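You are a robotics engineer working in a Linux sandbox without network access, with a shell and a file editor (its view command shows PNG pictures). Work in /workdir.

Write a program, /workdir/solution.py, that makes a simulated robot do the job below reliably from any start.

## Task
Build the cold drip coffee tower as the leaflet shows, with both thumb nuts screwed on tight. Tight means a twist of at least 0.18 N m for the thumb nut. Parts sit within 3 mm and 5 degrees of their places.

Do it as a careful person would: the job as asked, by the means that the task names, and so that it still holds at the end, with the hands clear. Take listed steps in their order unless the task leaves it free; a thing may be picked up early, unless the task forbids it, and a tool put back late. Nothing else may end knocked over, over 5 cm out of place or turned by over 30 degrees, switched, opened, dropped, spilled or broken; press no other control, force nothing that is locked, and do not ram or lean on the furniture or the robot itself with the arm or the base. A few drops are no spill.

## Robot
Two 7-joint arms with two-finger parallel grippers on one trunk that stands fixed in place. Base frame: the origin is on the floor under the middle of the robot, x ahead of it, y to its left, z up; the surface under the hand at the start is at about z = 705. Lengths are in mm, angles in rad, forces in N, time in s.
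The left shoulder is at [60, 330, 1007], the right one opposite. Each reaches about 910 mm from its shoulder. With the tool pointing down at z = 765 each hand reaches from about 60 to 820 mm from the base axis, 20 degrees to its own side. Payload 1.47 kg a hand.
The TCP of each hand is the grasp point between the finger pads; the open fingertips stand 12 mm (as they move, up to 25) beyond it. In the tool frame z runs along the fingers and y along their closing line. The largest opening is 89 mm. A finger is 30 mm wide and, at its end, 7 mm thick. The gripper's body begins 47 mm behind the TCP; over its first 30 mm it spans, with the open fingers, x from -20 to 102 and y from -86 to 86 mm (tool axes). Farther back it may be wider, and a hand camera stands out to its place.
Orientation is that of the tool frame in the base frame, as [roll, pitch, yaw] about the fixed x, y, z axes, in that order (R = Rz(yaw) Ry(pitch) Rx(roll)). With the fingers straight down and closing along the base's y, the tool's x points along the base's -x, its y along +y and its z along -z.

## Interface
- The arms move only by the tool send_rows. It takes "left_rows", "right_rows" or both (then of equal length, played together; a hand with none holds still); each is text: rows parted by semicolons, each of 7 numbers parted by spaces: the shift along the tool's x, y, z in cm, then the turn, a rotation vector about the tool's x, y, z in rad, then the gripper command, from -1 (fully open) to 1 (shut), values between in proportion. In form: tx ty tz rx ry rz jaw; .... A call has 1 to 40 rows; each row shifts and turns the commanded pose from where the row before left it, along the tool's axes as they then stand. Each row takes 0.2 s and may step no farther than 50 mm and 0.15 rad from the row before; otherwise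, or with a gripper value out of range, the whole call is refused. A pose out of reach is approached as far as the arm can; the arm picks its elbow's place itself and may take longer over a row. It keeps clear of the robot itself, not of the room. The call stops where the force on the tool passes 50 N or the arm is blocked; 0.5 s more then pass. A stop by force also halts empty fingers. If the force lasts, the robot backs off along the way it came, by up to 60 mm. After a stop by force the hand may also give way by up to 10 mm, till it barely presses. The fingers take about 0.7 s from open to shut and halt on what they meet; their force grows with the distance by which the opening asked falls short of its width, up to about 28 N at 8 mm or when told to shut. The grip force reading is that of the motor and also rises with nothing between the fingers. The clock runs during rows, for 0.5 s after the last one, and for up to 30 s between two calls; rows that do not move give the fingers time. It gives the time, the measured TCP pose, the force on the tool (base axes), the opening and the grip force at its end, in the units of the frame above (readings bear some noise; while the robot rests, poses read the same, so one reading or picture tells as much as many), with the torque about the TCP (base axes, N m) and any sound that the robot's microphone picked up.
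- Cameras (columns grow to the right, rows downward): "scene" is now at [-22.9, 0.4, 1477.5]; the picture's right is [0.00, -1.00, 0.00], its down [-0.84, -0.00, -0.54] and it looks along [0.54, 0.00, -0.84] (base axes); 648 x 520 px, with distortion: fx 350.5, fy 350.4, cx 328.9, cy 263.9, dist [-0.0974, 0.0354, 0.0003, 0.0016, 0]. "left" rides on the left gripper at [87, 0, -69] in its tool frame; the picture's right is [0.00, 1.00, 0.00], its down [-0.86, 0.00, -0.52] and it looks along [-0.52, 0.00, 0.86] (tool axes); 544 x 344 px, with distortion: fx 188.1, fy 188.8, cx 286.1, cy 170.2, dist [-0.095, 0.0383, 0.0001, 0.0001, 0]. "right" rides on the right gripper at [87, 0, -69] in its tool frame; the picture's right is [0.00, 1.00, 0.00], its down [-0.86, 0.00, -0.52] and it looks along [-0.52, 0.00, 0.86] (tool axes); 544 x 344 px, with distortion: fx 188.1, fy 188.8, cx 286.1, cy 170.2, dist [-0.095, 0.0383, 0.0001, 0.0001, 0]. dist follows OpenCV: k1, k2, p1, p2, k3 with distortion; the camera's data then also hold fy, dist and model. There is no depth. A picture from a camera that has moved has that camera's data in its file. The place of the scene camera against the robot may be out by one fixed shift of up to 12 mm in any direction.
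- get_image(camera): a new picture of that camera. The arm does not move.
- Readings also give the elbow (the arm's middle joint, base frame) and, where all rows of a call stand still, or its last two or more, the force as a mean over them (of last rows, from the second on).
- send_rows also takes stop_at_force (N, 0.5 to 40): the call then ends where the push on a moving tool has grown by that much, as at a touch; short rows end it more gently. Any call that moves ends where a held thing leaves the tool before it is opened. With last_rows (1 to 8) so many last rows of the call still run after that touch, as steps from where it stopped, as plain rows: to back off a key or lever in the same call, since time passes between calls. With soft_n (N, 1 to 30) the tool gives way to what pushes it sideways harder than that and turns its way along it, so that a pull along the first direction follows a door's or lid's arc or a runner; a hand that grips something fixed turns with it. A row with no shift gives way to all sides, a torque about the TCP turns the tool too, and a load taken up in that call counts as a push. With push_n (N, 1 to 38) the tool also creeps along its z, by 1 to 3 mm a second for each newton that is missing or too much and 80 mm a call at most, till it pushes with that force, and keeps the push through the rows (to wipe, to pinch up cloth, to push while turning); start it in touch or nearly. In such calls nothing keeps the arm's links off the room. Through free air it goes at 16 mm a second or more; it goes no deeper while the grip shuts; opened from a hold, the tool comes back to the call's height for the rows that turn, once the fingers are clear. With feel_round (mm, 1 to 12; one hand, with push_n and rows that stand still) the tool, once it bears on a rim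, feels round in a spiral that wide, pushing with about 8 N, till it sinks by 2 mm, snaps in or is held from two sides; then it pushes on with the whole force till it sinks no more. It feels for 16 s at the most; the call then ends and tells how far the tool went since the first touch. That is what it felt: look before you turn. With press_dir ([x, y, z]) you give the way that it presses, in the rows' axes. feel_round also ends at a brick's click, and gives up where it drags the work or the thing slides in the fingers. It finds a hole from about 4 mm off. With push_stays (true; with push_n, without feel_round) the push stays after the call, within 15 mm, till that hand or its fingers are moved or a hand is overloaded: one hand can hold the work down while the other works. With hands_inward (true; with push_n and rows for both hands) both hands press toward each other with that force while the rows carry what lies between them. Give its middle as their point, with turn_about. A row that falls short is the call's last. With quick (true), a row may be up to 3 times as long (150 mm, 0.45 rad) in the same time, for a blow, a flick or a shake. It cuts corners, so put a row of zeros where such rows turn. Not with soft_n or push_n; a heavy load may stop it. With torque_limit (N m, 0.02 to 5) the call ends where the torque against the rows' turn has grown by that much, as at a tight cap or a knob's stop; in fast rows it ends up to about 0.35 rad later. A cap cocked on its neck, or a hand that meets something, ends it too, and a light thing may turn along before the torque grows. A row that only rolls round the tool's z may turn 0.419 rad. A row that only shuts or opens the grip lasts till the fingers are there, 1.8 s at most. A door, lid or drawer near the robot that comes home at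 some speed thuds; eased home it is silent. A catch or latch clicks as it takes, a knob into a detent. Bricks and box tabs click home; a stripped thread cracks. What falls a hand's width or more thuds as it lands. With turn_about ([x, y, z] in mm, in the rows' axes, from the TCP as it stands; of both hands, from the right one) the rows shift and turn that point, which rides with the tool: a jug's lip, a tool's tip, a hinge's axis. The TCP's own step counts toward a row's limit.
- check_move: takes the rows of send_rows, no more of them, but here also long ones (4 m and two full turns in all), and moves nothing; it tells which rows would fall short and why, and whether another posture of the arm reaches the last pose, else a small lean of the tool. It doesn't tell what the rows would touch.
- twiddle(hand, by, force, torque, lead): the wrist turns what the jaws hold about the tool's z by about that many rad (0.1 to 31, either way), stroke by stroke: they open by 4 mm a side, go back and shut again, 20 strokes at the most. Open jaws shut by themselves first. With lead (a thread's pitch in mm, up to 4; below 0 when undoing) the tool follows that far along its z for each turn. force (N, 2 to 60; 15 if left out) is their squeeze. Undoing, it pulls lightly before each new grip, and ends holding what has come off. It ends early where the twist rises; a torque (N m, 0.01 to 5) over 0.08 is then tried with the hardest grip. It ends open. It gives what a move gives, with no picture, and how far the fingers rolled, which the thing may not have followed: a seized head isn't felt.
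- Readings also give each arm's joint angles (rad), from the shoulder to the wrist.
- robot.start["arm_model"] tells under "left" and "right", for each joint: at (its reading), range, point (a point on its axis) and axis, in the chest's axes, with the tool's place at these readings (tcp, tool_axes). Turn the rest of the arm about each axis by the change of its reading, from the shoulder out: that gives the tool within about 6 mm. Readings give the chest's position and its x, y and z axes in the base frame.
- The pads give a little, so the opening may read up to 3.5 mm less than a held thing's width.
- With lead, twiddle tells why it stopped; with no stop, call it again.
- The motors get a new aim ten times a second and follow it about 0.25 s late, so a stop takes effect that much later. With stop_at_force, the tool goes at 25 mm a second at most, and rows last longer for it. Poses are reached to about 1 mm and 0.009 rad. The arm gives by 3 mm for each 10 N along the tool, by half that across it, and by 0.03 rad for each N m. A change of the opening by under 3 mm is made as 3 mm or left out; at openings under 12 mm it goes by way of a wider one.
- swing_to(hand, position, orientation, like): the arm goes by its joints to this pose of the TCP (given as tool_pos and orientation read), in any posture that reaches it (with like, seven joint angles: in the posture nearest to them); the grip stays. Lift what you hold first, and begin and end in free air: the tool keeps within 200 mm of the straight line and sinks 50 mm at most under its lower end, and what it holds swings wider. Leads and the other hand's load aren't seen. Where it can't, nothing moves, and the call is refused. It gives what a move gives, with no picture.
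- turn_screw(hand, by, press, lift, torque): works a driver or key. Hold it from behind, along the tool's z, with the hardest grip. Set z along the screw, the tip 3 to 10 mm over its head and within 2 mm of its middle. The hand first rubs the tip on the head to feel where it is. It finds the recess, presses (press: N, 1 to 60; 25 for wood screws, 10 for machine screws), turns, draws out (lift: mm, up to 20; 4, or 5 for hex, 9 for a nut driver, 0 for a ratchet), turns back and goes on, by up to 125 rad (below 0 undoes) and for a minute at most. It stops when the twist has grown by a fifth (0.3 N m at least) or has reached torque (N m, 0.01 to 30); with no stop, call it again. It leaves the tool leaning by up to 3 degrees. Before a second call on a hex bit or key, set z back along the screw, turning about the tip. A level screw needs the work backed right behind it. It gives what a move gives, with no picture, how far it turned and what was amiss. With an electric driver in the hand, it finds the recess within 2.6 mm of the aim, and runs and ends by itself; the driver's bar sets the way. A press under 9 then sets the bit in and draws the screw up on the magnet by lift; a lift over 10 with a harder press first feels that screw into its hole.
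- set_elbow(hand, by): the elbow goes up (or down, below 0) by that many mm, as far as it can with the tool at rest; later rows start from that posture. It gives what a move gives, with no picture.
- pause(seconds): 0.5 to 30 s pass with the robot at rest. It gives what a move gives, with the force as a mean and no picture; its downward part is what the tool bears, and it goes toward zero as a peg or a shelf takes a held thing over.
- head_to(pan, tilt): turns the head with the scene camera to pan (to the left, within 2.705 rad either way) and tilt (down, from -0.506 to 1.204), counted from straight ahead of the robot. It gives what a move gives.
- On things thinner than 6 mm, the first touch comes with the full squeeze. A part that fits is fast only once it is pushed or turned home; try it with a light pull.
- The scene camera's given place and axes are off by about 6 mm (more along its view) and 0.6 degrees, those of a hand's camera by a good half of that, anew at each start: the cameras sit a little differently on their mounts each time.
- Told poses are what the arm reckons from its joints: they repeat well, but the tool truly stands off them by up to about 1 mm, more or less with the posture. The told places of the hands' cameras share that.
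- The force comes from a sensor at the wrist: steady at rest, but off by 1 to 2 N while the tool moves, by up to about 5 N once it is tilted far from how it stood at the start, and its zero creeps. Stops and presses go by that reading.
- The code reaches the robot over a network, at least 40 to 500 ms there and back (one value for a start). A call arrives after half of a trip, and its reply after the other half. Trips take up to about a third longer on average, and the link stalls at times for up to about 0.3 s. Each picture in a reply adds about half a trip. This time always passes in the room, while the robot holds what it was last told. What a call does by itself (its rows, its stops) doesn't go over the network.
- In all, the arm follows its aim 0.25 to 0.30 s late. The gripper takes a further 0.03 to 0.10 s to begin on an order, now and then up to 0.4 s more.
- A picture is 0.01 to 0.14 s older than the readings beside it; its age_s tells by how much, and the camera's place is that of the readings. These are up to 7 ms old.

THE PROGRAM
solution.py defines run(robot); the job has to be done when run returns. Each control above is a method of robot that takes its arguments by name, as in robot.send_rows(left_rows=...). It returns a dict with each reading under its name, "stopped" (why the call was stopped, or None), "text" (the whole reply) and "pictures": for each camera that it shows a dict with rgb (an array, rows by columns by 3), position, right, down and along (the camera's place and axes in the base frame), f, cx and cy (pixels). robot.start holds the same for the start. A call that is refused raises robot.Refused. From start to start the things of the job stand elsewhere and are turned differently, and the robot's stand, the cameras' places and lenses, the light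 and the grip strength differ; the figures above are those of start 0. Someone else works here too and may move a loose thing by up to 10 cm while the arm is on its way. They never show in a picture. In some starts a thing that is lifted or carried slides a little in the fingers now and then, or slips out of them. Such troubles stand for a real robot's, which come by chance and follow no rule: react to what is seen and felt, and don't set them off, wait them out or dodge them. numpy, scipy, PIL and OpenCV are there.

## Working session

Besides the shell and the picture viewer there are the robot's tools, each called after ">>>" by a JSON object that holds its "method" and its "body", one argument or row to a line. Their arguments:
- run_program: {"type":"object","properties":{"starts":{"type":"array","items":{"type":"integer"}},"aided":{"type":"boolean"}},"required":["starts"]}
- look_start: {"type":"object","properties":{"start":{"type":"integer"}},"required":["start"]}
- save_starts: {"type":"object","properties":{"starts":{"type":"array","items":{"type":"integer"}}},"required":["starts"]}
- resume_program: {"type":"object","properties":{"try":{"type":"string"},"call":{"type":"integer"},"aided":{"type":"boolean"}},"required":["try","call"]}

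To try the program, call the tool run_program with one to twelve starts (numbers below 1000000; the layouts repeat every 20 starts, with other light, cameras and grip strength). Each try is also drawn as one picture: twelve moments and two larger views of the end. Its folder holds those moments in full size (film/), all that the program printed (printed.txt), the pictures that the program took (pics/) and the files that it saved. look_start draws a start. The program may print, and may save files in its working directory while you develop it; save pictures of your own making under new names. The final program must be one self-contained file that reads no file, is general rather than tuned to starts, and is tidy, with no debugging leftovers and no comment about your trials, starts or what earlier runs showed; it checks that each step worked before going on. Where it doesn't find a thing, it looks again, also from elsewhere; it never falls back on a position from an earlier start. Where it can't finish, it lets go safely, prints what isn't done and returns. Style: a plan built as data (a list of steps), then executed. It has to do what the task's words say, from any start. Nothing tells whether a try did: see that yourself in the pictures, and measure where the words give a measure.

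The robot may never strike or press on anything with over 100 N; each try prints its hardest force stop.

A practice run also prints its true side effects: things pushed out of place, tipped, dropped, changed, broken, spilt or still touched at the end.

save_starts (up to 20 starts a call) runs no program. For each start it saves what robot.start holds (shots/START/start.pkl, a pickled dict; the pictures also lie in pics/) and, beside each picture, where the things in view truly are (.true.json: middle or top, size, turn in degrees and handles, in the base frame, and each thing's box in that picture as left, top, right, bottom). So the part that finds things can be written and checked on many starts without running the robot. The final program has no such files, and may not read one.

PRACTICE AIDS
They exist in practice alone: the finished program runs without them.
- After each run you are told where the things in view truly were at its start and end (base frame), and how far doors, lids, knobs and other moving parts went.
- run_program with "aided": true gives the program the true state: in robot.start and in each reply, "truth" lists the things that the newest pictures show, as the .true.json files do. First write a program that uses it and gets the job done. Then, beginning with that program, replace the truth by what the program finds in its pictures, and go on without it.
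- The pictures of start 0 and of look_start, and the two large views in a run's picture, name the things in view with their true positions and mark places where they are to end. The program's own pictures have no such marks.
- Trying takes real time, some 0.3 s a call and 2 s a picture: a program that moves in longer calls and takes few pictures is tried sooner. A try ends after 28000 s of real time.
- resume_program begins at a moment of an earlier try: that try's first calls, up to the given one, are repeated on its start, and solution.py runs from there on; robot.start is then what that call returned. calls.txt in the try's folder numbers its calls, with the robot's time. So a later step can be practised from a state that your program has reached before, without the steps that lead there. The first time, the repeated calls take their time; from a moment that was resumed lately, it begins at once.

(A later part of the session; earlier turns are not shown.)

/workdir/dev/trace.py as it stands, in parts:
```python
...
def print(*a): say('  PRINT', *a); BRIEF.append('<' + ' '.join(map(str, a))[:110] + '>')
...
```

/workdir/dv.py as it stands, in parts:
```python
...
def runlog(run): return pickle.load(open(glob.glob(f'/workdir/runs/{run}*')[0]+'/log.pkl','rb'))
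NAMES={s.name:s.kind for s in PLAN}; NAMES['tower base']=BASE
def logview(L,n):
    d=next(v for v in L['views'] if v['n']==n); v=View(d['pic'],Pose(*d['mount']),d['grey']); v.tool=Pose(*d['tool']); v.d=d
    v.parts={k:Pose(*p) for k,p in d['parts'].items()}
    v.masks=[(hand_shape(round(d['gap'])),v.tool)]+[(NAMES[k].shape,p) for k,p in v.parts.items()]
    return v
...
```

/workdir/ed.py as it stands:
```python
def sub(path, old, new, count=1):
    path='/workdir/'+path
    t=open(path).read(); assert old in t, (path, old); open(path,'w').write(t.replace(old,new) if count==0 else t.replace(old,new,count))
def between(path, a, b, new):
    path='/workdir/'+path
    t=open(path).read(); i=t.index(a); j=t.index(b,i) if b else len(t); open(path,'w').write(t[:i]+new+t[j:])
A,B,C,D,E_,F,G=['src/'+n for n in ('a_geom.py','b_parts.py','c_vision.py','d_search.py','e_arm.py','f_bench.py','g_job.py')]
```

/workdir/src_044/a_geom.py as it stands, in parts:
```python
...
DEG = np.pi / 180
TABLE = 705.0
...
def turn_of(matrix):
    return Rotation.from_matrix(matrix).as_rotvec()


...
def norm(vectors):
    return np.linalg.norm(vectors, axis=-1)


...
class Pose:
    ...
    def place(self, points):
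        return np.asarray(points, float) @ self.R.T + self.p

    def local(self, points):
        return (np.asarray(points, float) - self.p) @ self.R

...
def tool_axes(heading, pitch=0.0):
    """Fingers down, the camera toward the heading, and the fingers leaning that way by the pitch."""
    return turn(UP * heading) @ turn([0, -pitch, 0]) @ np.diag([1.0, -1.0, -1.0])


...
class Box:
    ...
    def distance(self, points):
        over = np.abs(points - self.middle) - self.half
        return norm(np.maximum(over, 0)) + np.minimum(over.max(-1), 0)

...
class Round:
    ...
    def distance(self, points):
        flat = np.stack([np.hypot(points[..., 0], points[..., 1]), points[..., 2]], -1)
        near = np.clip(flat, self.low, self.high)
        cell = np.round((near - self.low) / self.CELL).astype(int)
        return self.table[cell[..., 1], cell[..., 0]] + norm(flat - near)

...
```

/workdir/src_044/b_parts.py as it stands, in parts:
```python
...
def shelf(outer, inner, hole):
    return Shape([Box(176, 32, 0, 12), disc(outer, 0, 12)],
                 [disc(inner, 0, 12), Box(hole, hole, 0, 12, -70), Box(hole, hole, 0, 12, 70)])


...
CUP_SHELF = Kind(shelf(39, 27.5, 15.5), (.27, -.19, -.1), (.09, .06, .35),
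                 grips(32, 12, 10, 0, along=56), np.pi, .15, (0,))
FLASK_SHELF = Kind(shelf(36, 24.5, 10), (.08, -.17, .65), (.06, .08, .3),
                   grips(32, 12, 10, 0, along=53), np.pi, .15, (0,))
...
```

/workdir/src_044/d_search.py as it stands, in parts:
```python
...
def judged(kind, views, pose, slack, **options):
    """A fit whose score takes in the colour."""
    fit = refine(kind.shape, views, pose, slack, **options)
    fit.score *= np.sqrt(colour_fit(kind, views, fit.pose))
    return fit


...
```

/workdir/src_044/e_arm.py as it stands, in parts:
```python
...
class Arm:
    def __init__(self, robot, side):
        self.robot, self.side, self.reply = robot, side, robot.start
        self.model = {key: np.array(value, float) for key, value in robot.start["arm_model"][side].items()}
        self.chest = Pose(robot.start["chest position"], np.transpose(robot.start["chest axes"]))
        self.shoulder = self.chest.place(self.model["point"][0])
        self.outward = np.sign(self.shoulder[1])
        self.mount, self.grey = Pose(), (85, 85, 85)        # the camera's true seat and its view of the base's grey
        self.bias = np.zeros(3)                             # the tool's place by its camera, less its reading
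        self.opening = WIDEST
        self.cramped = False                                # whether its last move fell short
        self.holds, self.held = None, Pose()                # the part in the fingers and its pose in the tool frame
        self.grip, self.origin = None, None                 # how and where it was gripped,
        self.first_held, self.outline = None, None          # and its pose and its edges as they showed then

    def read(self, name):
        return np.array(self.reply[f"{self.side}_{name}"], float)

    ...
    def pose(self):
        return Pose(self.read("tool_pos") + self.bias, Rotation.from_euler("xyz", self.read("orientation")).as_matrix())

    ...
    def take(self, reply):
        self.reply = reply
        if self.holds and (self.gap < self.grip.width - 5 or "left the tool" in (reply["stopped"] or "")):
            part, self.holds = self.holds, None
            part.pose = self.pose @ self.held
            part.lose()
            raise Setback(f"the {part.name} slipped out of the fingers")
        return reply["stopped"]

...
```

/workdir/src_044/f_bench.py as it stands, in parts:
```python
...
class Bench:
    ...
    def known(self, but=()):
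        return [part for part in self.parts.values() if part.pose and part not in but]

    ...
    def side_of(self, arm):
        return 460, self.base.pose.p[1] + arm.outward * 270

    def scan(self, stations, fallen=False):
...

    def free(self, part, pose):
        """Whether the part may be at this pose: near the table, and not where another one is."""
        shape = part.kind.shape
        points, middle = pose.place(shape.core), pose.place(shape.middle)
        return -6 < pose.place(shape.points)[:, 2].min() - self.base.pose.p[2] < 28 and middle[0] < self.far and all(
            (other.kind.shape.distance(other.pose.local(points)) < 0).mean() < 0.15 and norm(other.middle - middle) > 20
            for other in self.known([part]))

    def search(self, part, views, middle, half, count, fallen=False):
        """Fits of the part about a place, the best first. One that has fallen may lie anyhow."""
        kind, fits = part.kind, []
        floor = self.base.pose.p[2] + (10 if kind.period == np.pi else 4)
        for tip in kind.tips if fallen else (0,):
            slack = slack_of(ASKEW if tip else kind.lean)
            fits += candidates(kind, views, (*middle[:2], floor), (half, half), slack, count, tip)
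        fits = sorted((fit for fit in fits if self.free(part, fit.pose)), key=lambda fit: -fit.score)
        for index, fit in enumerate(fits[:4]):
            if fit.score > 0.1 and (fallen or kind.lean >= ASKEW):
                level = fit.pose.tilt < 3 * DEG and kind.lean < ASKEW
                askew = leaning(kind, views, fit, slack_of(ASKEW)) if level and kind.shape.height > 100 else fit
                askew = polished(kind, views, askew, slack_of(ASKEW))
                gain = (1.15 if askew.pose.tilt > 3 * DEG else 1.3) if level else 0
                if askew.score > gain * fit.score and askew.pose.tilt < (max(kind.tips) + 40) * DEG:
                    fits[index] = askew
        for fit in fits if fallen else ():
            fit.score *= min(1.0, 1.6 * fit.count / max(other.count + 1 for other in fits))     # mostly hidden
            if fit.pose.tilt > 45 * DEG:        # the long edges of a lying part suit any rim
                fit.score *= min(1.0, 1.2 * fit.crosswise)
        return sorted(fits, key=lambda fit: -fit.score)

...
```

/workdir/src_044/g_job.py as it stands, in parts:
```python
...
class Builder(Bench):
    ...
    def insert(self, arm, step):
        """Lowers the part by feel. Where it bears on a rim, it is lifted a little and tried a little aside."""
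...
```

```bash
cd /workdir && cat > tmp/n2.py <<'EOF'
import glob,re,numpy as np
np.set_printoptions(precision=2,suppress=True)
A=lambda m: np.array([float(x) for x in m.split()])
E=[];H=[]
for d in sorted(glob.glob('runs/04[0-4]*')):
    t=open(d+'/trace.txt').read()
    for sec in t.split('== ')[1:]:
        if 'thumb nut' not in sec.split('\n')[0]: continue
        ss=[(A(a),A(b)) for a,b in re.findall(r'seat d \[([^\]]*)\] \[([^\]]*)\]',sec)]
        pl=re.findall(r'placed \[([^\]]*)\].*\[([\d. ]*)\] true',sec); lo=re.findall(r'lowered to ([-\d.]+) for -5',sec)
        if len(ss)!=3 or not pl: continue
        p=A(pl[-1][0]); est=[ss[0][1]-ss[0][0]]+[s[1] for s in ss]
        E.append([(e-p)[:2] for e in est]); H.append((float(lo[-1]),'first' in sec[:10]))
E=np.array(E);H=np.array(H); print(len(E))
for name,m in (('first',H[:,1]>0),('second',H[:,1]==0)):
  print(name)
  for k in range(4): n=np.linalg.norm(E[m,k],axis=1); print(k,'mean',E[m,k].mean(0),'sd',E[m,k].std(0),'rms %.2f max %.2f'%(np.sqrt((n**2).mean()),n.max()))
for h,e in sorted(zip(H[:,0],E.tolist()),key=lambda x:-x[0])[:14]: print(h,np.array(e).ravel())
EOF
python3 tmp/n2.py; cat src/c_vision.py
```

```text
87
first
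0 mean [0.33 0.29] sd [0.64 0.72] rms 1.06 max 2.06
1 mean [0.5  0.48] sd [0.76 1.08] rms 1.49 max 2.15
2 mean [0.53 0.46] sd [0.81 0.84] rms 1.36 max 2.28
3 mean [0.56 0.45] sd [0.82 0.77] rms 1.34 max 2.19
second
0 mean [-0.02  0.64] sd [0.53 0.83] rms 1.17 max 2.82
1 mean [0.07 0.79] sd [0.61 0.73] rms 1.24 max 2.62
2 mean [0.1  0.49] sd [0.55 0.57] rms 0.93 max 2.14
3 mean [0.15 0.31] sd [0.6  0.59] rms 0.91 max 2.25
10.7 [0.7 1.1 0.8 1.9 1.1 1.8 1.2 1.6]
10.5 [0.7 2.2 1.7 1.4 1.7 1.3 0.2 0.9]
10.4 [ 0.2 -0.6  1.6  0.7  1.8  0.5  1.7  0.5]
10.3 [-0.1 -0.3 -0.1  0.3 -0.2  0.   0.1  0.1]
9.8 [0.2 1.5 0.4 2.1 0.7 2.  0.8 1.6]
9.8 [-0.7 -0.8 -0.7  0.1 -0.5 -0.3  0.6  0. ]
9.6 [0.  0.2 0.1 0.5 0.3 0.4 0.4 0.3]
9.5 [ 0.7 -0.5  1.  -1.9  0.5 -0.5  1.   0.3]
9.4 [-0.   0.9  0.1  1.   0.1  0.8  2.1  0.8]
9.4 [0.7 0.  0.7 1.3 0.8 1.  0.8 1.1]
9.3 [-0.3  0.2 -0.3  0.  -0.5  0.  -0.9 -0.5]
8.8 [1.  0.  1.5 0.7 1.5 0.6 1.5 0.5]
8.8 [ 0.  -0.5 -0.1 -0.4 -0.1 -0.4  1.3  0.5]
8.8 [-0.3  2.4 -0.1  2.2  0.   1.9  0.8  1.5]

# ---------------------------------------------------------------- pictures

def tones(colours):
    red, green, blue = np.moveaxis(np.log(np.maximum(colours, 0) + 10), -1, 0)
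    return np.stack([red - green, blue - green, green], -1)


class View:
    """One picture and its camera. `masks` are the (shape, pose) pairs of what stood there."""

    def __init__(self, picture, mount=Pose(), grey=(85, 85, 85)):
        axes = np.stack([picture["right"], picture["down"], picture["along"]], 1)
        self.told = Pose(picture["position"], Rotation.from_matrix(axes).as_matrix())
        self.camera = self.told @ mount
        self.masks, self.grey = [], np.array(grey, float)
        self.focus = np.array([picture["f"], picture["fy"]])
        self.centre = np.array([picture["cx"], picture["cy"]])
        self.lens = np.array(picture["dist"], float)
        self.image = cv2.GaussianBlur(np.asarray(picture["rgb"], np.float32), (0, 0), 0.6)
        self.size = np.array(self.image.shape[1::-1])
        self.unexplained = np.ones(self.image.shape[:2], np.float32)

    def within(self, frame):
        """This view with everything counted from the given frame."""
        view, back = copy(self), frame.inverse()
        view.camera, view.masks = back @ self.camera, [(shape, back @ pose) for shape, pose in self.masks]
        return view

    def project(self, points):
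        local = self.camera.local(points)
        x, y = (np.clip(local[..., i] / np.maximum(local[..., 2], 1.0), -3, 3) for i in (0, 1))
        k1, k2, p1, p2, k3 = self.lens
        r2 = x * x + y * y
        radial = 1 + r2 * (k1 + r2 * (k2 + r2 * k3))
        bent = np.stack([x * radial + 2 * p1 * x * y + p2 * (r2 + 2 * x * x),
                         y * radial + p1 * (r2 + 2 * y * y) + 2 * p2 * x * y], -1)
        return bent * self.focus + self.centre

    def slopes(self, points):
        """Pixels per mm, as (point, base axis, picture axis)."""
        return (self.project(points[:, None] + 0.1 * np.eye(3)) - self.project(points)[:, None]) / 0.1

    def inside(self, pixels, border=4):
        return ((pixels > border) & (pixels < self.size - 1 - border)).all(-1)

    def sees(self, points, shape, pose):
        """Which of these points of a shape (own frame) are in the picture and behind nothing else."""
        points = pose.place(points)
        seen = self.inside(self.project(points))
        for other, there in self.masks:
            if other.solids is not shape.solids or norm(there.place(shape.middle) - pose.place(shape.middle)) > 25:
                seen[seen] = ~other.hides(there.local(points[seen]), there.local(self.camera.p), 1.0)
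        return seen

    def colours(self, pixels):
        grid = pixels.reshape(len(pixels), -1, 2).astype(np.float32)
        found = cv2.remap(self.image, grid, None, cv2.INTER_CUBIC, borderMode=cv2.BORDER_REPLICATE)
        return found.reshape(*pixels.shape[:-1], 3)

    def likeness(self, kind, pixels):
        """How well the colours at these pixels suit the kind, from 0 to 1."""
        off = (tones(self.colours(pixels)) - tones(self.grey) - kind.tone) / kind.spread
        return 1 / (1 + (off ** 2).sum(-1) / 4) ** 2

    def edges(self, shape, pose):
        """The model's edge points that show here, and their tangents, in its own frame."""
        points, tangents = shape.edges(pose.local(self.camera.p))
        seen = self.sees(points, shape, pose)
        return points[seen], tangents[seen]

    def explain(self, shape, pose):
        """Marks the edges of a known thing, so that a search passes over them."""
        for column, row in self.project(pose.place(self.edges(shape, pose)[0])):
            cv2.circle(self.unexplained, (round(column), round(row)), 2, 0, -1)

    def normals(self, points, tangents):
        along = unit(self.project(points + 0.2 * tangents) - self.project(points))
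        return np.stack([-along[:, 1], along[:, 0]], 1)

    def nearest_edges(self, pixels, normals, span):
        """For each pixel: how far along its normal the picture has an edge, and how clear it is."""
        steps = np.arange(-span - 1.5, span + 1.6, 0.5)
        along = normals[:, ::-1] * [1, -1]
        line = pixels[:, None] + steps[:, None] * normals[:, None]
        profile = sum(self.colours(line + side * along[:, None]) for side in (-1, 0, 1)) / 3
        light = (np.maximum(profile, 1) / 128) ** 2         # the lens blurs light, not pixel values
        slope = norm(light[:, 2:] - light[:, :-2])
        before, here, after, steps = slope[:, :-2], slope[:, 1:-1], slope[:, 2:], steps[2:-2]
        contrast = 64 * here / np.sqrt(light[:, 2:-2].mean(2) + 0.05)
        worth = np.sqrt(contrast) * np.exp(-(steps / span) ** 2) * ((here >= before) & (here > after))
        best = np.arange(len(pixels)), worth.argmax(1)
        bend = np.minimum(before[best] + after[best] - 2 * here[best], -1e-9)
        offset = steps[best[1]] + np.clip(0.25 * (before[best] - after[best]) / bend, -0.3, 0.3)
        strength = contrast[best] * (worth[best] > 0)
        return offset, strength ** 2 / (strength ** 2 + 9.0 ** 2)


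@dataclass
class Matches:
    """Model points (own frame) and the picture edges that they should lie on."""
    view: View
    points: np.ndarray
    normals: np.ndarray
    pixels: np.ndarray
    clear: np.ndarray

    @classmethod
    def near(cls, view, pose, points, tangents, span):
        placed = pose.place(points)
        pixels, normals = view.project(placed), view.normals(placed, tangents @ pose.R.T)
        offset, clear = view.nearest_edges(pixels, normals, span)
        return cls(view, points, normals, pixels + offset[:, None] * normals, clear)

    def misses(self, pose):
        """Misses in pixels, and their slopes along the base axes."""
        placed = pose.place(self.points)
        miss = ((self.view.project(placed) - self.pixels) * self.normals).sum(1)
        return miss, np.einsum("nij,nj->ni", self.view.slopes(placed), self.normals)

    def weights(self, miss, scale):
        return self.clear / (1 + (miss / scale) ** 2) ** 2


def as_seen(shape, view, pose):
    """The shape with just the edges that this view shows of it, each moved to where it shows."""
    points, tangents = view.edges(shape, pose)
    found = Matches.near(view, pose, points, tangents, 2)
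    miss, slope = found.misses(pose)
    points = points - (slope * (miss / (slope ** 2).sum(1))[:, None]) @ pose.R
    clear = np.flatnonzero(found.clear > 0.25)
    kept = clear[np.unique(np.round(found.pixels[clear] / 2), axis=0, return_index=True)[1]]
    seen = copy(shape)
    seen.edges = lambda eye: (points[kept], tangents[kept])
    return seen


@dataclass
class Fit:
    pose: Pose
    score: float            # share of the expected edges that the pictures show
    count: int = 0
    crosswise: float = 1.0  # how well the edges across the part's axis show, against all its edges
    matches: list = field(default_factory=list)


def refine(shape, views, pose, slack, spans=(4, 3, 2, 1.5, 1.5), anchor=None, axes=np.eye(3)):
    """Fits the shape to the views. `slack` tells by how much it may shift along and turn about
    the columns of `axes`, counted from the anchor."""
    anchor = anchor or pose
    basis = np.kron(np.eye(2), axes) * slack
    matches = []
    for index, span in enumerate(spans):
        if index % 3 == 0:
            shown = [(view, *view.edges(shape, pose)) for view in views]
        matches = [Matches.near(view, pose, p, t, span) for view, p, t in shown if len(p)]
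        if not matches:
            return Fit(pose, 0.0)
        for _ in range(3):
            strayed = np.linalg.solve(basis, np.r_[pose.p - anchor.p, turn_of(pose.R @ anchor.R.T)])
            matrix, vector = np.eye(6), -strayed
            for match in matches:
                miss, slope = match.misses(pose)
                turning = np.cross(match.points, slope @ pose.R) * [1, 1, not shape.round]
                rows = np.hstack([slope, turning @ pose.R.T]) @ basis
                weighted = rows.T * match.weights(miss, span / 2) * 2
                matrix, vector = matrix + weighted @ rows, vector - weighted @ miss
            pose = pose.moved(*(basis @ np.linalg.solve(matrix, vector)).reshape(2, 3))
    found = np.concatenate([m.clear * np.exp(-(m.misses(pose)[0] / 0.8) ** 2) for m in matches])
    across = np.concatenate([abs(tangents[:, 2]) < 0.5 for _, _, tangents in shown])
    return Fit(pose, float(found.mean()), len(found), found @ across / (found.mean() * across.sum() + 1e-9), matches)
```

```bash
cd /workdir && cat dev/trace.py | cut -c1-220; cat src/d_search.py
```

```text
# ---- development trace
import pickle, traceback, sys, time
np.set_printoptions(precision=1, suppress=True, linewidth=200)
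LOG = {'views': [], 'states': {}, 'fits': []}
OUT = []; BRIEF = []
def say(*a): OUT.append(' '.join(str(x) for x in a))
def pp(P): return f'{P.p} y{P.yaw/DEG:.1f} t{P.R[:2,2]/DEG}'
class Spy:
    def __init__(s, robot): s.r = robot; s.n = 0; s.start = robot.start; s.Refused = robot.Refused; s.pic = None
    def __getattr__(s, k):
        f = getattr(s.r, k)
        def call(**kw):
            r = f(**kw); s.n += 1
            if k == 'get_image': s.pic = r['pictures'][kw['camera']]; s.truth = r.get('truth'); return r
            side = kw.get('hand') or ('left' if 'left_rows' in kw else 'right')
            g = lambda n: np.array(r[side + '_' + n])
            opt = {a: b for a, b in kw.items() if 'rows' not in a and a not in ('like', 'orientation', 'position', 'hand')}
            say(f'   {s.n} {k[:4]} {side[0]} {g("tool_pos")} F{g("wrist_force")} T{g("ft_torque")*1000} gap {g("finger_gap")} j6 {g("joint angles")[5]:.1f} el {g("elbow")[2]:.0f}', opt or '', (r['stopped'] or '')[:75], r
            for key in r:
                if 'out of reach' in key: say('      SHORT', r[key]); BRIEF.append(f'SHORT@{s.n}')
            if k == 'twiddle' or 'thud' in r['text'] or 'click' in r['text']: say('      TEXT', ' | '.join(l for l in r['text'].splitlines() if not l.startswith(('left', 'right', 'chest', 'head', 'clock'))))
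            return r
        return call
def wrapm(cls, name, before=None, after=None):
    f = getattr(cls, name)
    def g(*a, **k):
        c = before(*a, **k) if before else None
        r = f(*a, **k)
        if after: after(r, c, *a, **k)
        return r
    setattr(cls, name, g)
def _look(v, c, b, arm):
    v.n = b.robot.n
    LOG['views'].append(dict(n=v.n, pic=b.robot.pic, side=arm.side, tool=(arm.pose.p, arm.pose.R), gap=arm.gap, mount=(arm.mount.p, arm.mount.R), grey=arm.grey,
                             holds=arm.holds and arm.holds.name, parts={p.name: (p.pose.p, p.pose.R) for p in b.known()}, truth=b.robot.truth))
    say(f'   {v.n} look')
wrapm(Bench, 'look', after=_look)
SC = []
def truth_off(b, part):
    mid = part.pose.place([0, 0, part.kind.shape.height / 2]); word = part.name.split()[-1]
    T = [(np.array(t['centre']) - mid, t['tilt']) for t in b.robot.truth or [] if t['name'].split()[-1] == word and norm(np.array(t['centre']) - mid) < 30]
    return '%s %d' % min(T, key=lambda t: norm(t[0])) if T else None
_j = judged
def judged(*a, **k):
    f = _j(*a, **k); SC.append(round(float(f.score), 2)); return f
wrapm(Bench, 'stays', lambda b, p, v: SC.clear(), lambda r, c, b, p, v: say('  stays', r, SC[:1], max(SC[1:] + [0])))
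wrapm(Bench, 'track', lambda b, p, v: p.pose, lambda r, c, b, p, v: say('  track', p.name, 'moved', p.pose.p - c.p, pp(p.pose), 'true', truth_off(b, p)))
RS = []
_r = refine
def refine(*a, **k):
    f = _r(*a, **k); RS.append(round(float(f.score), 2)); return f
wrapm(Builder, 'see_held', lambda b, a, v: (RS.clear(), a.held)[1], lambda r, c, b, a, v: say('  held d', a.holds.pose.p - (a.pose @ c).p, turn_of(a.holds.pose.R @ (a.pose @ c).R.T) / DEG, 'is', pp(a.holds.pose), RS[-1],
wrapm(Builder, 'see_hosts', lambda b, s, v: b.seat_of(s), lambda r, c, b, s, v: say('  seat d', b.seat_of(s).p - c.p, pp(b.seat_of(s)), [pp(b.parts[n].pose) for n in s.onto] if len(s.onto) > 1 else ''))
wrapm(Builder, 'line_up', after=lambda r, c, b, a, t: say('  lined up, off', (a.pose @ a.held).p - t))
wrapm(Builder, 'lower', after=lambda r, c, b, a, s, *x, **k: say('  lowered to', round(b.height_over(a, s), 1), 'for', x[0], 'STOP' if r else ''))
wrapm(Builder, 'pick', lambda b, p, a, g, t: say('  pick', p.name, a.side, 'grip', [*p.kind.grips, *p.kind.shifts].index(g), pp(t), 'tilt', round(t.tilt / DEG)))
wrapm(Bench, 'find_again', lambda b, p: say('  find_again', p.name, p.missed), lambda r, c, b, p: say('  found again', pp(p.pose), 'tilt', round(p.pose.tilt / DEG), 'true', truth_off(b, p)))
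wrapm(Builder, 'set_down', lambda b, a, P: (say('  set_down', pp(P)), BRIEF.append('set_down')))
_print = print
def print(*a): say('  PRINT', *a); BRIEF.append('<' + ' '.join(map(str, a))[:110] + '>')
def _state(b, step):
    LOG['states'][step.name] = dict(n=b.robot.n, active=b.active and b.active.side, arms=[dict(mount=(a.mount.p.tolist(), a.mount.R.tolist()), grey=list(map(float, a.grey)), opening=a.opening) for a in b.arms],
                                    parts={p.name: (p.pose.p.tolist(), p.pose.R.tolist(), p.placed) for p in b.known()})
    say(f'== {step.name} at call {b.robot.n}'); return len(OUT), time.time(), b.robot.n
def _done(r, c, b, step):
    p = b.parts[step.name]; say('  placed', pp(p.pose), 'off', p.pose.p - b.seat_of(step).p, SC[-1:], 'true', truth_off(b, p))
    part = OUT[c[0]:]
    n = sum("lined up" in l for l in part); slid = sum('SLID' in l for l in part)
    if step.ending == 'screw': BRIEF.append([l.split("torque_limit': ")[1][:4] for l in part if 'torque_limit' in l][-1] + f"/{sum('torque_limit' in l for l in part)}")
    low = [l.split()[2] for l in part if 'lowered' in l][-1]
    if n > 1 or slid or float(low) > 1.5 and step.ending == 'seat': BRIEF.append(f"{step.name} {low}" + (f' x{n}' if n > 1 else '') + ' slid' * slid)
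    if step is PLAN[-1]: BRIEF.append('END')
CUR = []
def _before(b, step, attempt):
    if attempt == 0: CUR[:] = [_state(b, step)]
wrapm(Builder, 'perform', _before, lambda r, c, b, step, attempt: _done(r, CUR[0], b, step))
wrapm(Bench, 'survey', after=lambda r, c, b: [say('  found', p.name, pp(p.pose)) for p in b.known()])
_run = run
RESUME = LAST = None
def run(robot):
    spy = Spy(robot)
    try:
        if RESUME:
            name, st, model = RESUME; spy.n = st['n']; spy.start = {**model, **robot.start}
            def restore(b):
                for a, d in zip(b.arms, st['arms']):
                    a.mount, a.grey, a.opening = Pose(*d['mount']), d['grey'], d['opening']; a.send([np.zeros(6)])
                    if a.side == st['active']: b.active = a
                for k, (p, R, placed) in st['parts'].items(): b.parts[k].pose, b.parts[k].placed = Pose(p, R), placed; b.parts[k].stood = Pose(p, R)
            Bench.survey = restore
            i = [s.name for s in PLAN].index(name); perform = Builder.perform
            Builder.perform = lambda b, s, k: perform(b, s, k) if i <= PLAN.index(s) <= ([x.name for x in PLAN].index(LAST) if LAST else 99) else None
        LOG['model'] = {k: spy.start.get(k) for k in ('arm_model', 'chest position', 'chest axes')}
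        _run(spy)
    except Exception:
        say(traceback.format_exc()); _print(traceback.format_exc()[-250:])
    finally:
        _print(', '.join(BRIEF))
        open('trace.txt', 'w').write('\n'.join(OUT) + '\n'); pickle.dump(LOG, open('log.pkl', 'wb')); pickle.dump({k: LOG.get(k) for k in ('states', 'model')}, open('states.pkl', 'wb'))

# ---------------------------------------------------------------- searching and calibrating

def plan_maps(kind, views, grid):
    """The views laid onto a level grid: where they show the kind's colour, and edges (as doubled directions)."""
    total, seen = 0.0, 0.5
    for view in views:
        pixels = view.project(grid)
        flat = cv2.GaussianBlur(view.colours(pixels), (0, 0), 0.5)
        slope = cv2.Sobel(flat, -1, 0, 1) + 1j * cv2.Sobel(flat, -1, 1, 0)
        doubled = (slope ** 2).sum(-1)
        doubled /= abs(doubled) + 45.0 ** 2
        doubled *= cv2.remap(view.unexplained, pixels.astype(np.float32), None, cv2.INTER_LINEAR)
        inside = view.inside(pixels)[..., None]
        total = total + np.stack([view.likeness(kind, pixels), doubled.real, doubled.imag], -1) * inside
        seen = seen + inside
    return (total / seen).astype(np.float32)


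def blobs(kind, tip, views, middle, half, count, cell=2.0):
    """The poses about `middle` at which the views show the colour and the level edges of the kind, so tipped."""
    shape, rest = kind.shape, kind.shape.resting(tip)
    points, tangents = shape.edges(rest.local(UP * 2000))
    points, tangents = rest.place(points), tangents @ rest.R.T
    points, tangents = points[abs(tangents[:, 2]) < 0.5], tangents[abs(tangents[:, 2]) < 0.5]
    layers = np.round(points[:, 2] / 8).astype(int)
    side = int(norm(points[:, :2]).max() / cell) + 3
    near = np.arange(-side, side + 1) * cell
    xs, ys = (middle[i] + np.arange(-half[i] - near[-1], half[i] + near[-1], cell) for i in (0, 1))
    yaws = np.arange(0, 2 * np.pi if tip else kind.period or DEG, 5 * DEG if side > 20 else 15 * DEG)
    colour, edge = np.zeros((2, len(yaws), len(xs), len(ys)), np.float32)
    for layer, _ in Counter(layers).most_common(3):
        level = layers == layer
        height = points[level, 2].mean()
        maps = plan_maps(kind, views, np.stack(np.broadcast_arrays(xs[:, None], ys, middle[2] + height), -1))
        section = np.stack(np.broadcast_arrays(near[:, None], near, height - 1), -1)
        for index, yaw in enumerate(yaws):
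            turned = upright((0, 0, 0), yaw)
            solid = shape.distance((turned @ rest).local(section)) < 0
            colour[index] += cv2.filter2D(maps[..., 0], -1, solid / max(solid.sum(), 1))
            across = -((tangents[level] @ turned.R.T) @ [1, 1j, 0]) ** 2
            outline = np.zeros(solid.shape, complex)
            np.add.at(outline, tuple(np.round(turned.place(points[level])[:, :2] / cell).astype(int).T + side), across)
            edge[index] += cv2.filter2D(maps[..., 1], -1, outline.real) + cv2.filter2D(maps[..., 2], -1, outline.imag)
    scores = np.maximum(edge, 0) * np.maximum(colour, 0)
    scores *= (abs(xs - middle[0]) < half[0])[:, None] & (abs(ys - middle[1]) < half[1])
    for _ in range(count * 2 if tip else count):        # a lying part is offered both ways round
        k, i, j = np.unravel_index(scores.argmax(), scores.shape)
        if scores[k, i, j] > 0:
            yield upright((xs[i], ys[j], middle[2]), yaws[k]) @ rest
        alike = (np.cos(yaws - yaws[k]) > 0) | (tip == 0)
        scores[alike[:, None, None] & (np.hypot(xs[:, None] - xs[i], ys - ys[j]) < 15)] = 0


def colour_fit(kind, views, pose):
    core = kind.shape.core
    found = [view.likeness(kind, view.project(pose.place(core)))[view.sees(core, kind.shape, pose)] for view in views]
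    return float(np.concatenate(found).sum() / (sum(map(len, found)) + 1))


def judged(kind, views, pose, slack, **options):
    """A fit whose score takes in the colour."""
    fit = refine(kind.shape, views, pose, slack, **options)
    fit.score *= np.sqrt(colour_fit(kind, views, fit.pose))
    return fit


def polished(kind, views, fit, slack, **options):
    """Fits again from poses round about, as long as that finds a better one."""
    middle, lean = kind.shape.middle, min(slack[3], 0.12)
    nudges = [(5 * way, 0 * way) for way in np.eye(3)]
    nudges += [(0 * UP, lean * way) for way in np.eye(3)[:2] if lean > 0.03]
    nudges += [(0 * UP, UP * 8 / kind.shape.reach)]
    for _ in range(3):
        start = fit
        for shift, spin in nudges:
            for sign in (1, -1):
                pose = fit.pose.moved(sign * shift, sign * spin)
                pose.p += fit.pose.R @ middle - pose.R @ middle
                trial = judged(kind, views, pose, slack, **options)
                fit = trial if trial.score > fit.score + 0.01 else fit
        if fit is start:
            break
    return fit


def leaning(kind, views, fit, slack):
    """The best of this fit and of those that lean to any side: a little about the top, or far about the middle."""
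    top, middle = fit.pose.place([UP * kind.shape.height, kind.shape.middle])
    starts = [fit.pose.about(pivot, lean * turn(UP * way * 45 * DEG)[0])
              for pivot, lean in ((top, 0.12), (top, 0.28), (middle, 0.45), (middle, 0.7)) for way in range(8)]
    return max([fit] + [judged(kind, views, pose, slack) for pose in starts], key=lambda fit: fit.score)


def candidates(kind, views, middle, half, slack, count=4, tip=0):
    """Fits of the kind to its likeliest blobs, the best first."""
    fits = [judged(kind, views, pose, slack) for pose in blobs(kind, tip, views, middle, half, count)]
    return sorted(fits, key=lambda fit: -fit.score)


def calibrate(sightings, base):
    """Finds the base's pose and the cameras' seats that suit all pictures of the base best.
    `sightings` holds a list of Matches for each camera."""
    def unpack(x):
        mounts = [Pose(m[:3], turn(m[3:] / 100)) for m in x[4:].reshape(-1, 6)]
        return upright(base.p + x[:3], base.yaw + x[3] / 100), mounts

    def misses(x):
        pose, mounts = unpack(x)
        found = [x[4:] / 30, [150 * (pose.p[2] - TABLE)]]      # the pictures hardly tell the height from the seats
        for mount, matches in zip(mounts, sightings):
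            for m in matches:
                m.view.camera = m.view.told @ mount
                top = (m.points[:, 2] > BASE.shape.height - 0.1) & (m.clear > 0.3)
                found.append(((m.view.project(pose.place(m.points[top])) - m.pixels[top]) * m.normals[top]).sum(1))
        return np.concatenate(found)

    result = least_squares(misses, np.zeros(4 + 6 * len(sightings)), loss="soft_l1", f_scale=0.3)
    return *unpack(result.x), float(np.mean(np.abs(misses(result.x)) < 1))


def calibrate_on(base, view_sets):
    """Calibrates each camera by its set of views. Returns the base's pose, the seats and the share of edges met."""
    sightings = []
    for views in view_sets:
        found = [candidates(BASE, [view], base.p, (45, 45), [8, 8, 10, .01, .01, .15], count=1) for view in views]
        sightings.append([fits[0].matches[0] for fits in found if fits and fits[0].score > 0.3])
        if len(sightings[-1]) < len(views) - 2:
            return base, [], 0.0
    for matches in sightings:       # the base looks the same either way round
        for m in matches:
            placed = norm(m.view.project(base.place(m.points)) - m.pixels).sum()
            if norm(m.view.project(base.place(m.points * [-1, -1, 1])) - m.pixels).sum() < placed:
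                m.points = m.points * [-1, -1, 1]
    base = calibrate(sightings, base)[0]
    sightings = [[Matches.near(m.view, base, *m.view.edges(BASE.shape, base), 1.5) for m in matches]
                 for matches in sightings]
    return calibrate(sightings, base)
```

```bash
cd /workdir && cat > tmp/t1.py <<'EOF'
exec(open('/workdir/dv.py').read())
import os
short=lambda n:''.join(w[:2] for w in n.split())
for d in sorted(glob.glob('runs/04[0-4]*')):
    run=os.path.basename(d); L=runlog(run)
    ns=[v['n'] for v in L['views'] if norm(turn_of(v['tool'][1]@tool_axes(0,20*DEG).T))<0.03 and not v['holds']]
    i=0
    while i+2<len(ns):
        if ns[i+2]-ns[i]>10: i+=1; continue
        V=[logview(L,n) for n in ns[i:i+3]]; i+=3; P=V[-1].parts; base=P['tower base']
        if norm((V[0].tool.p+V[1].tool.p)[:2]/2+[30,0]-base.p[:2])>100: continue
        out=[]
        for n,p in P.items():
            if norm((p.p-base.p)[:2])<75:
                f=judged(NAMES[n],V,p,[2,2,.5,.005,.005,.05]); out.append(f'{short(n)} {f.score:.2f}/{f.count}')
        print(run,ns[i-3],int(V[0].tool.p[2]),' '.join(out),flush=True)
EOF
python3 tmp/t1.py
```

```text
041_start203 701 1142 toba 0.54/410 drju 0.71/133 jufu 0.00/0 filopo 0.09/25 selopo 0.17/72 cush 0.39/199 grcu 0.00/0 sidi 0.00/0 culi 0.00/0 fishpo 0.00/53 seshpo 0.29/37 flsh 0.43/296 fithnu 0.42/282 sethnu 0.47/330 wafl 0.46/848 vane 0.44/249
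041_start205 652 1143 toba 0.54/470 drju 0.58/135 jufu 0.00/0 filopo 0.19/56 selopo 0.15/27 cush 0.31/233 grcu 0.00/4 sidi 0.00/0 culi 0.00/0 fishpo 0.21/41 seshpo 0.22/16 flsh 0.42/293 fithnu 0.43/305 sethnu 0.47/312 wafl 0.39/836 vane 0.41/255
041_start206 234 989 toba 0.57/510 drju 0.64/142 jufu 0.00/0 filopo 0.17/203 selopo 0.30/171 cush 0.44/1032
041_start206 1946 1002 toba 0.56/502 drju 0.50/140 jufu 0.00/0 filopo 0.09/184 selopo 0.25/165 cush 0.20/780 grcu 0.22/589
041_start207 229 990 toba 0.55/534 drju 0.62/140 jufu 0.00/0 filopo 0.21/203 selopo 0.30/176 cush 0.43/1038
041_start207 1744 1001 toba 0.57/561 drju 0.50/141 jufu 0.00/0 filopo 0.10/205 selopo 0.19/168 cush 0.22/749 grcu 0.32/459
041_start208 313 1049 toba 0.56/584 drju 0.53/85 jufu 0.49/4 filopo 0.33/131 selopo 0.18/145 cush 0.34/566 grcu 0.18/167 sidi 0.00/0 culi 0.68/458 fishpo 0.31/493
041_start211 487 1101 toba 0.54/498 drju 0.73/84 jufu 0.00/2 filopo 0.43/117 selopo 0.00/2 cush 0.34/335 grcu 0.13/59 sidi 0.00/0 culi 0.38/24 fishpo 0.42/72 seshpo 0.20/113 flsh 0.58/964 fithnu 0.47/349
042_start215 691 1143 toba 0.45/410 drju 0.55/92 jufu 0.00/0 filopo 0.09/94 selopo 0.00/9 cush 0.29/179 grcu 0.00/9 sidi 0.00/0 culi 0.00/0 fishpo 0.24/52 seshpo 0.19/11 flsh 0.37/303 fithnu 0.42/321 sethnu 0.33/288 wafl 0.38/842 vane 0.39/252
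042_start219 661 1143 toba 0.55/500 drju 0.73/115 jufu 0.00/0 filopo 0.22/69 selopo 0.27/14 cush 0.35/203 grcu 0.00/14 sidi 0.00/0 culi 0.00/0 fishpo 0.38/37 seshpo 0.37/17 flsh 0.47/304 fithnu 0.46/280 sethnu 0.48/303 wafl 0.52/847 vane 0.46/251
043_start225 257 944 toba 0.51/673 drju 0.64/158 jufu 0.00/10 filopo 0.35/213 selopo 0.34/263 cush 0.41/637 grcu 0.46/655
043_start238 908 1142 toba 0.48/449 drju 0.54/111 jufu 0.00/0 filopo 0.08/30 selopo 0.00/56 cush 0.32/218 grcu 0.00/19 sidi 0.00/0 culi 0.00/0 fishpo 0.35/37 seshpo 0.24/47 flsh 0.40/288 fithnu 0.48/288 sethnu 0.49/269 wafl 0.46/830 vane 0.44/253
044_start241 471 1101 toba 0.44/472 drju 0.63/84 jufu 0.00/4 filopo 0.40/112 selopo 0.00/0 cush 0.23/299 grcu 0.13/60 sidi 0.00/0 culi 0.31/25 fishpo 0.32/69 seshpo 0.20/98 flsh 0.65/973 fithnu 0.44/350
044_start241 521 1034 toba 0.47/473 drju 0.66/87 jufu 0.00/5 filopo 0.00/0 selopo 0.26/121 cush 0.32/298 grcu 0.19/101 sidi 0.00/0 culi 0.62/37 fishpo 0.21/34 seshpo 0.37/170 flsh 0.57/938 fithnu 0.45/308
044_start245 653 1141 toba 0.54/494 drju 0.56/136 jufu 0.00/0 filopo 0.40/49 selopo 0.27/25 cush 0.31/218 grcu 0.00/5 sidi 0.00/0 culi 0.00/0 fishpo 0.36/39 seshpo 0.37/25 flsh 0.44/291 fithnu 0.47/277 sethnu 0.49/296 wafl 0.43/837 vane 0.39/255
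044_start248 369 1086 toba 0.53/392 drju 0.71/136 jufu 0.00/0 filopo 0.34/62 selopo 0.32/56 cush 0.32/332 grcu 0.20/35 sidi 0.00/0 culi 0.00/0 fishpo 0.09/114 seshpo 0.15/114 flsh 0.30/1034
044_start248 405 1085 toba 0.54/392 drju 0.76/135 jufu 0.00/0 filopo 0.21/62 selopo 0.23/68 cush 0.33/333 grcu 0.00/23 sidi 0.00/0 culi 0.00/0 fishpo 0.13/125 seshpo 0.29/123 flsh 0.05/1042
044_start251 413 1034 toba 0.52/485 drju 0.59/86 jufu 0.00/0 filopo 0.27/128 selopo 0.00/0 cush 0.25/280 grcu 0.17/112 sidi 0.00/0 culi 0.46/35 fishpo 0.17/190 seshpo 0.06/119 flsh 0.48/1023
```

```bash
cd /workdir && cat ed.py | head -30; cat build.py; cat > tmp/e60.py <<'EOF'
import sys; sys.path.insert(0,'/workdir')
from ed import *
# sounds
sub(E_,'''        self.cramped = False                                # whether its last move fell short
''','''        self.cramped = False                                # whether its last move fell short
        self.alarmed = False                                # whether something was heard to fall as it moved
''')
sub(E_,'''        self.reply = reply
        if self.holds and (''','''        self.reply = reply
        self.alarmed |= "thud" in reply["text"]
        if self.holds and (''')
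# floors
sub(F,'''        return 460, self.base.pose.p[1] + arm.outward * 270
''','''        return 460, self.base.pose.p[1] + arm.outward * 270, TABLE
''')
between(F,'    def free(self, part, pose):','        for tip in kind.tips if fallen else (0,):','''    def floor_under(self, place):
        """The height of the table there, or of the tower's shelf."""
        return max([self.base.pose.p[2]] + [
            part.top for part in self.known() if part.placed and part.kind in (CUP_SHELF, FLASK_SHELF)
            and part.top < place[2] + 6 and norm((place - part.middle)[:2]) < part.kind.shape.reach])

    def free(self, part, pose):
        """Whether the part may be at this pose: near a floor, and not where another one is."""
        shape = part.kind.shape
        points, middle = pose.place(shape.core), pose.place(shape.middle)
        return -6 < pose.place(shape.points)[:, 2].min() - self.floor_under(middle) < 28 and middle[0] < self.far and all(
            (other.kind.shape.distance(other.pose.local(points)) < 0).mean() < 0.15 and norm(other.middle - middle) > 20
            for other in self.known([part]))

    def search(self, part, views, middle, half, count, fallen=False):
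        """Fits of the part on the floor about a place, the best first. One that has fallen may lie anyhow."""
        kind, fits = part.kind, []
        floor = self.floor_under(middle) + (10 if kind.period == np.pi else 4)
''')
EOF
sed -n 1,40p src/a_geom.py | head -60
```

```text
def sub(path, old, new, count=1):
    path='/workdir/'+path
    t=open(path).read(); assert old in t, (path, old); open(path,'w').write(t.replace(old,new) if count==0 else t.replace(old,new,count))
def between(path, a, b, new):
    path='/workdir/'+path
    t=open(path).read(); i=t.index(a); j=t.index(b,i) if b else len(t); open(path,'w').write(t[:i]+new+t[j:])
A,B,C,D,E_,F,G=['src/'+n for n in ('a_geom.py','b_parts.py','c_vision.py','d_search.py','e_arm.py','f_bench.py','g_job.py')]
import glob,sys,pickle,numpy as np
parts=sorted(glob.glob('/workdir/src/[a-z]_*.py'))
text=''.join(open(f).read() for f in parts)
def pl(x):
    if isinstance(x,dict): return {k:pl(v) for k,v in x.items()}
    if isinstance(x,(list,tuple)): return [pl(v) for v in x]
    return x.tolist() if hasattr(x,'tolist') else x
for extra in sys.argv[1:]:
    if ':' in extra:      # run:first step[:last step]
        run,name,*last=extra.split(':'); d=glob.glob(f'/workdir/runs/{run}*')[0]; L=pickle.load(open(d+'/states.pkl','rb'))
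        text+=f'\nRESUME = {(name,pl(L["states"][name]),pl(L["model"]))!r}\nLAST = {(last or [None])[0]!r}\n'; print('resume',d.split('/')[-1],'call',L['states'][name]['n'])
    else: text+='\n\n'+open('/workdir/dev/'+extra+'.py').read()
compile(text,'solution.py','exec')
open('/workdir/solution.py','w').write(text); print(len(text.splitlines()),'lines')
"""Builds the cold drip coffee tower of the leaflet.

Every part has a shape model. The hand cameras are calibrated on the tower's base; after that a
part is found by fitting its model's edges to pictures: where it lies, how it sits in the fingers
and where it has been put. PLAN lists the leaflet's steps; run() works through them.
Lengths are in mm, angles in rad, forces in N.
"""
from collections import Counter
from contextlib import suppress
from copy import copy
from dataclasses import dataclass, field
from functools import cache, partial
from itertools import chain, product

import cv2
import numpy as np
from scipy.optimize import least_squares
from scipy.spatial.transform import Rotation

UP = np.array([0.0, 0.0, 1.0])
DEG = np.pi / 180
TABLE = 705.0


class Trouble(Exception):
    """A step cannot be finished."""


class Setback(Trouble):
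    """A step has to be begun again."""


class OutOfReach(Setback):
    """An arm does not get to where it is sent."""


# ---------------------------------------------------------------- poses

def turn(vector):
    return Rotation.from_rotvec(np.array(vector, float)).as_matrix()
```

```bash
cd /workdir && for f in runs/0[34]*/trace.txt; do awk -v R=$(basename $(dirname $f)) '/^  pick/{pk=NR;n=0;got=0} /^   [0-9]+ send/{last2=last; last=$0; n++} /slipped out/{split(last,a,"F"); split(last2,b,"F"); print R, $0, "| sends since pick", n, "|", b[1], "->", a[1]}' $f; done | sed -e 's/  */ /g' -e 's/PRINT//' -e 's/: the.*fingers//' | cut -c1-190
```

```text
034_start123  flask shelf | sends since pick 9 | 353 send r [ 527.1 -458.2 767.4] -> 354 send r [ 527.3 -458.7 895.4] 
034_start123  second thumb nut | sends since pick 8 | 535 send r [ 527.6 -546.5 764.3] -> 536 send r [ 528.1 -547. 936. ] 
034_start123  second thumb nut | sends since pick 7 | 554 send r [ 525.8 -503.2 767.7] -> 555 send r [ 527. -501.9 1049.9] 
034_start139  first thumb nut | sends since pick 8 | 390 send r [ 452.1 -394.3 764.9] -> 391 send r [ 451.6 -394.2 892.8] 
036_start143  flask shelf | sends since pick 8 | 785 send r [ 526.9 -459.4 742.4] -> 787 send r [ 527.9 -459.4 767.2] 
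036_start143  first thumb nut | sends since pick 19 | 873 send r [ 502.4 -209. 999.8] -> 874 send r [ 502.4 -209. 999.9] 
036_start143  second thumb nut | sends since pick 26 | 979 send r [480.7 -71.4 999.4] -> 980 send r [480.7 -71.4 999.3] 
041_start208  second thumb nut | sends since pick 7 | 498 send r [ 418.2 -486.7 739. ] -> 500 send r [ 417.9 -486.7 763.8] 
042_start229  second thumb nut | sends since pick 6 | 523 send r [ 647.9 -478.3 736.7] -> 525 send r [ 648. -477.9 762.4] 
043_start225  sieve disc | sends since pick 10 | 252 send l [414.5 199.1 944.9] -> 253 send l [ 367. -119.3 1010.7] 
043_start232  first thumb nut | sends since pick 7 | 383 send r [ 495.5 -549.1 739. ] -> 385 send r [ 495.2 -549.5 764.1] 
043_start235  first thumb nut | sends since pick 7 | 394 send r [ 515.8 -402. 739.6] -> 396 send r [ 516.2 -401.7 765.2] 
043_start237  flask shelf | sends since pick 8 | 331 send r [ 550.9 -250.5 744.4] -> 333 send r [ 551.1 -249.6 769.1] 
043_start237  valve needle | sends since pick 8 | 700 send l [525.2 293.7 846.8] -> 702 send l [525.3 293.6 871.7] 
043_start238  sieve disc | sends since pick 8 | 236 send l [420.7 343.1 800. ] -> 237 send l [421.1 342.5 937.4] 
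043_start239  second thumb nut | sends since pick 8 | 502 send r [ 529.5 -389.4 765.4] -> 503 send r [ 529.3 -390.5 978.2] 
044_start241  second thumb nut | sends since pick 20 | 515 send r [ 463.4 97.6 1000.1] -> 516 send r [ 463.1 97.8 1000.8] 
044_start251  first thumb nut | sends since pick 21 | 407 send r [ 578.9 -167.3 1000.8] -> 408 send r [ 578.9 -167.4 1000.7] 
```

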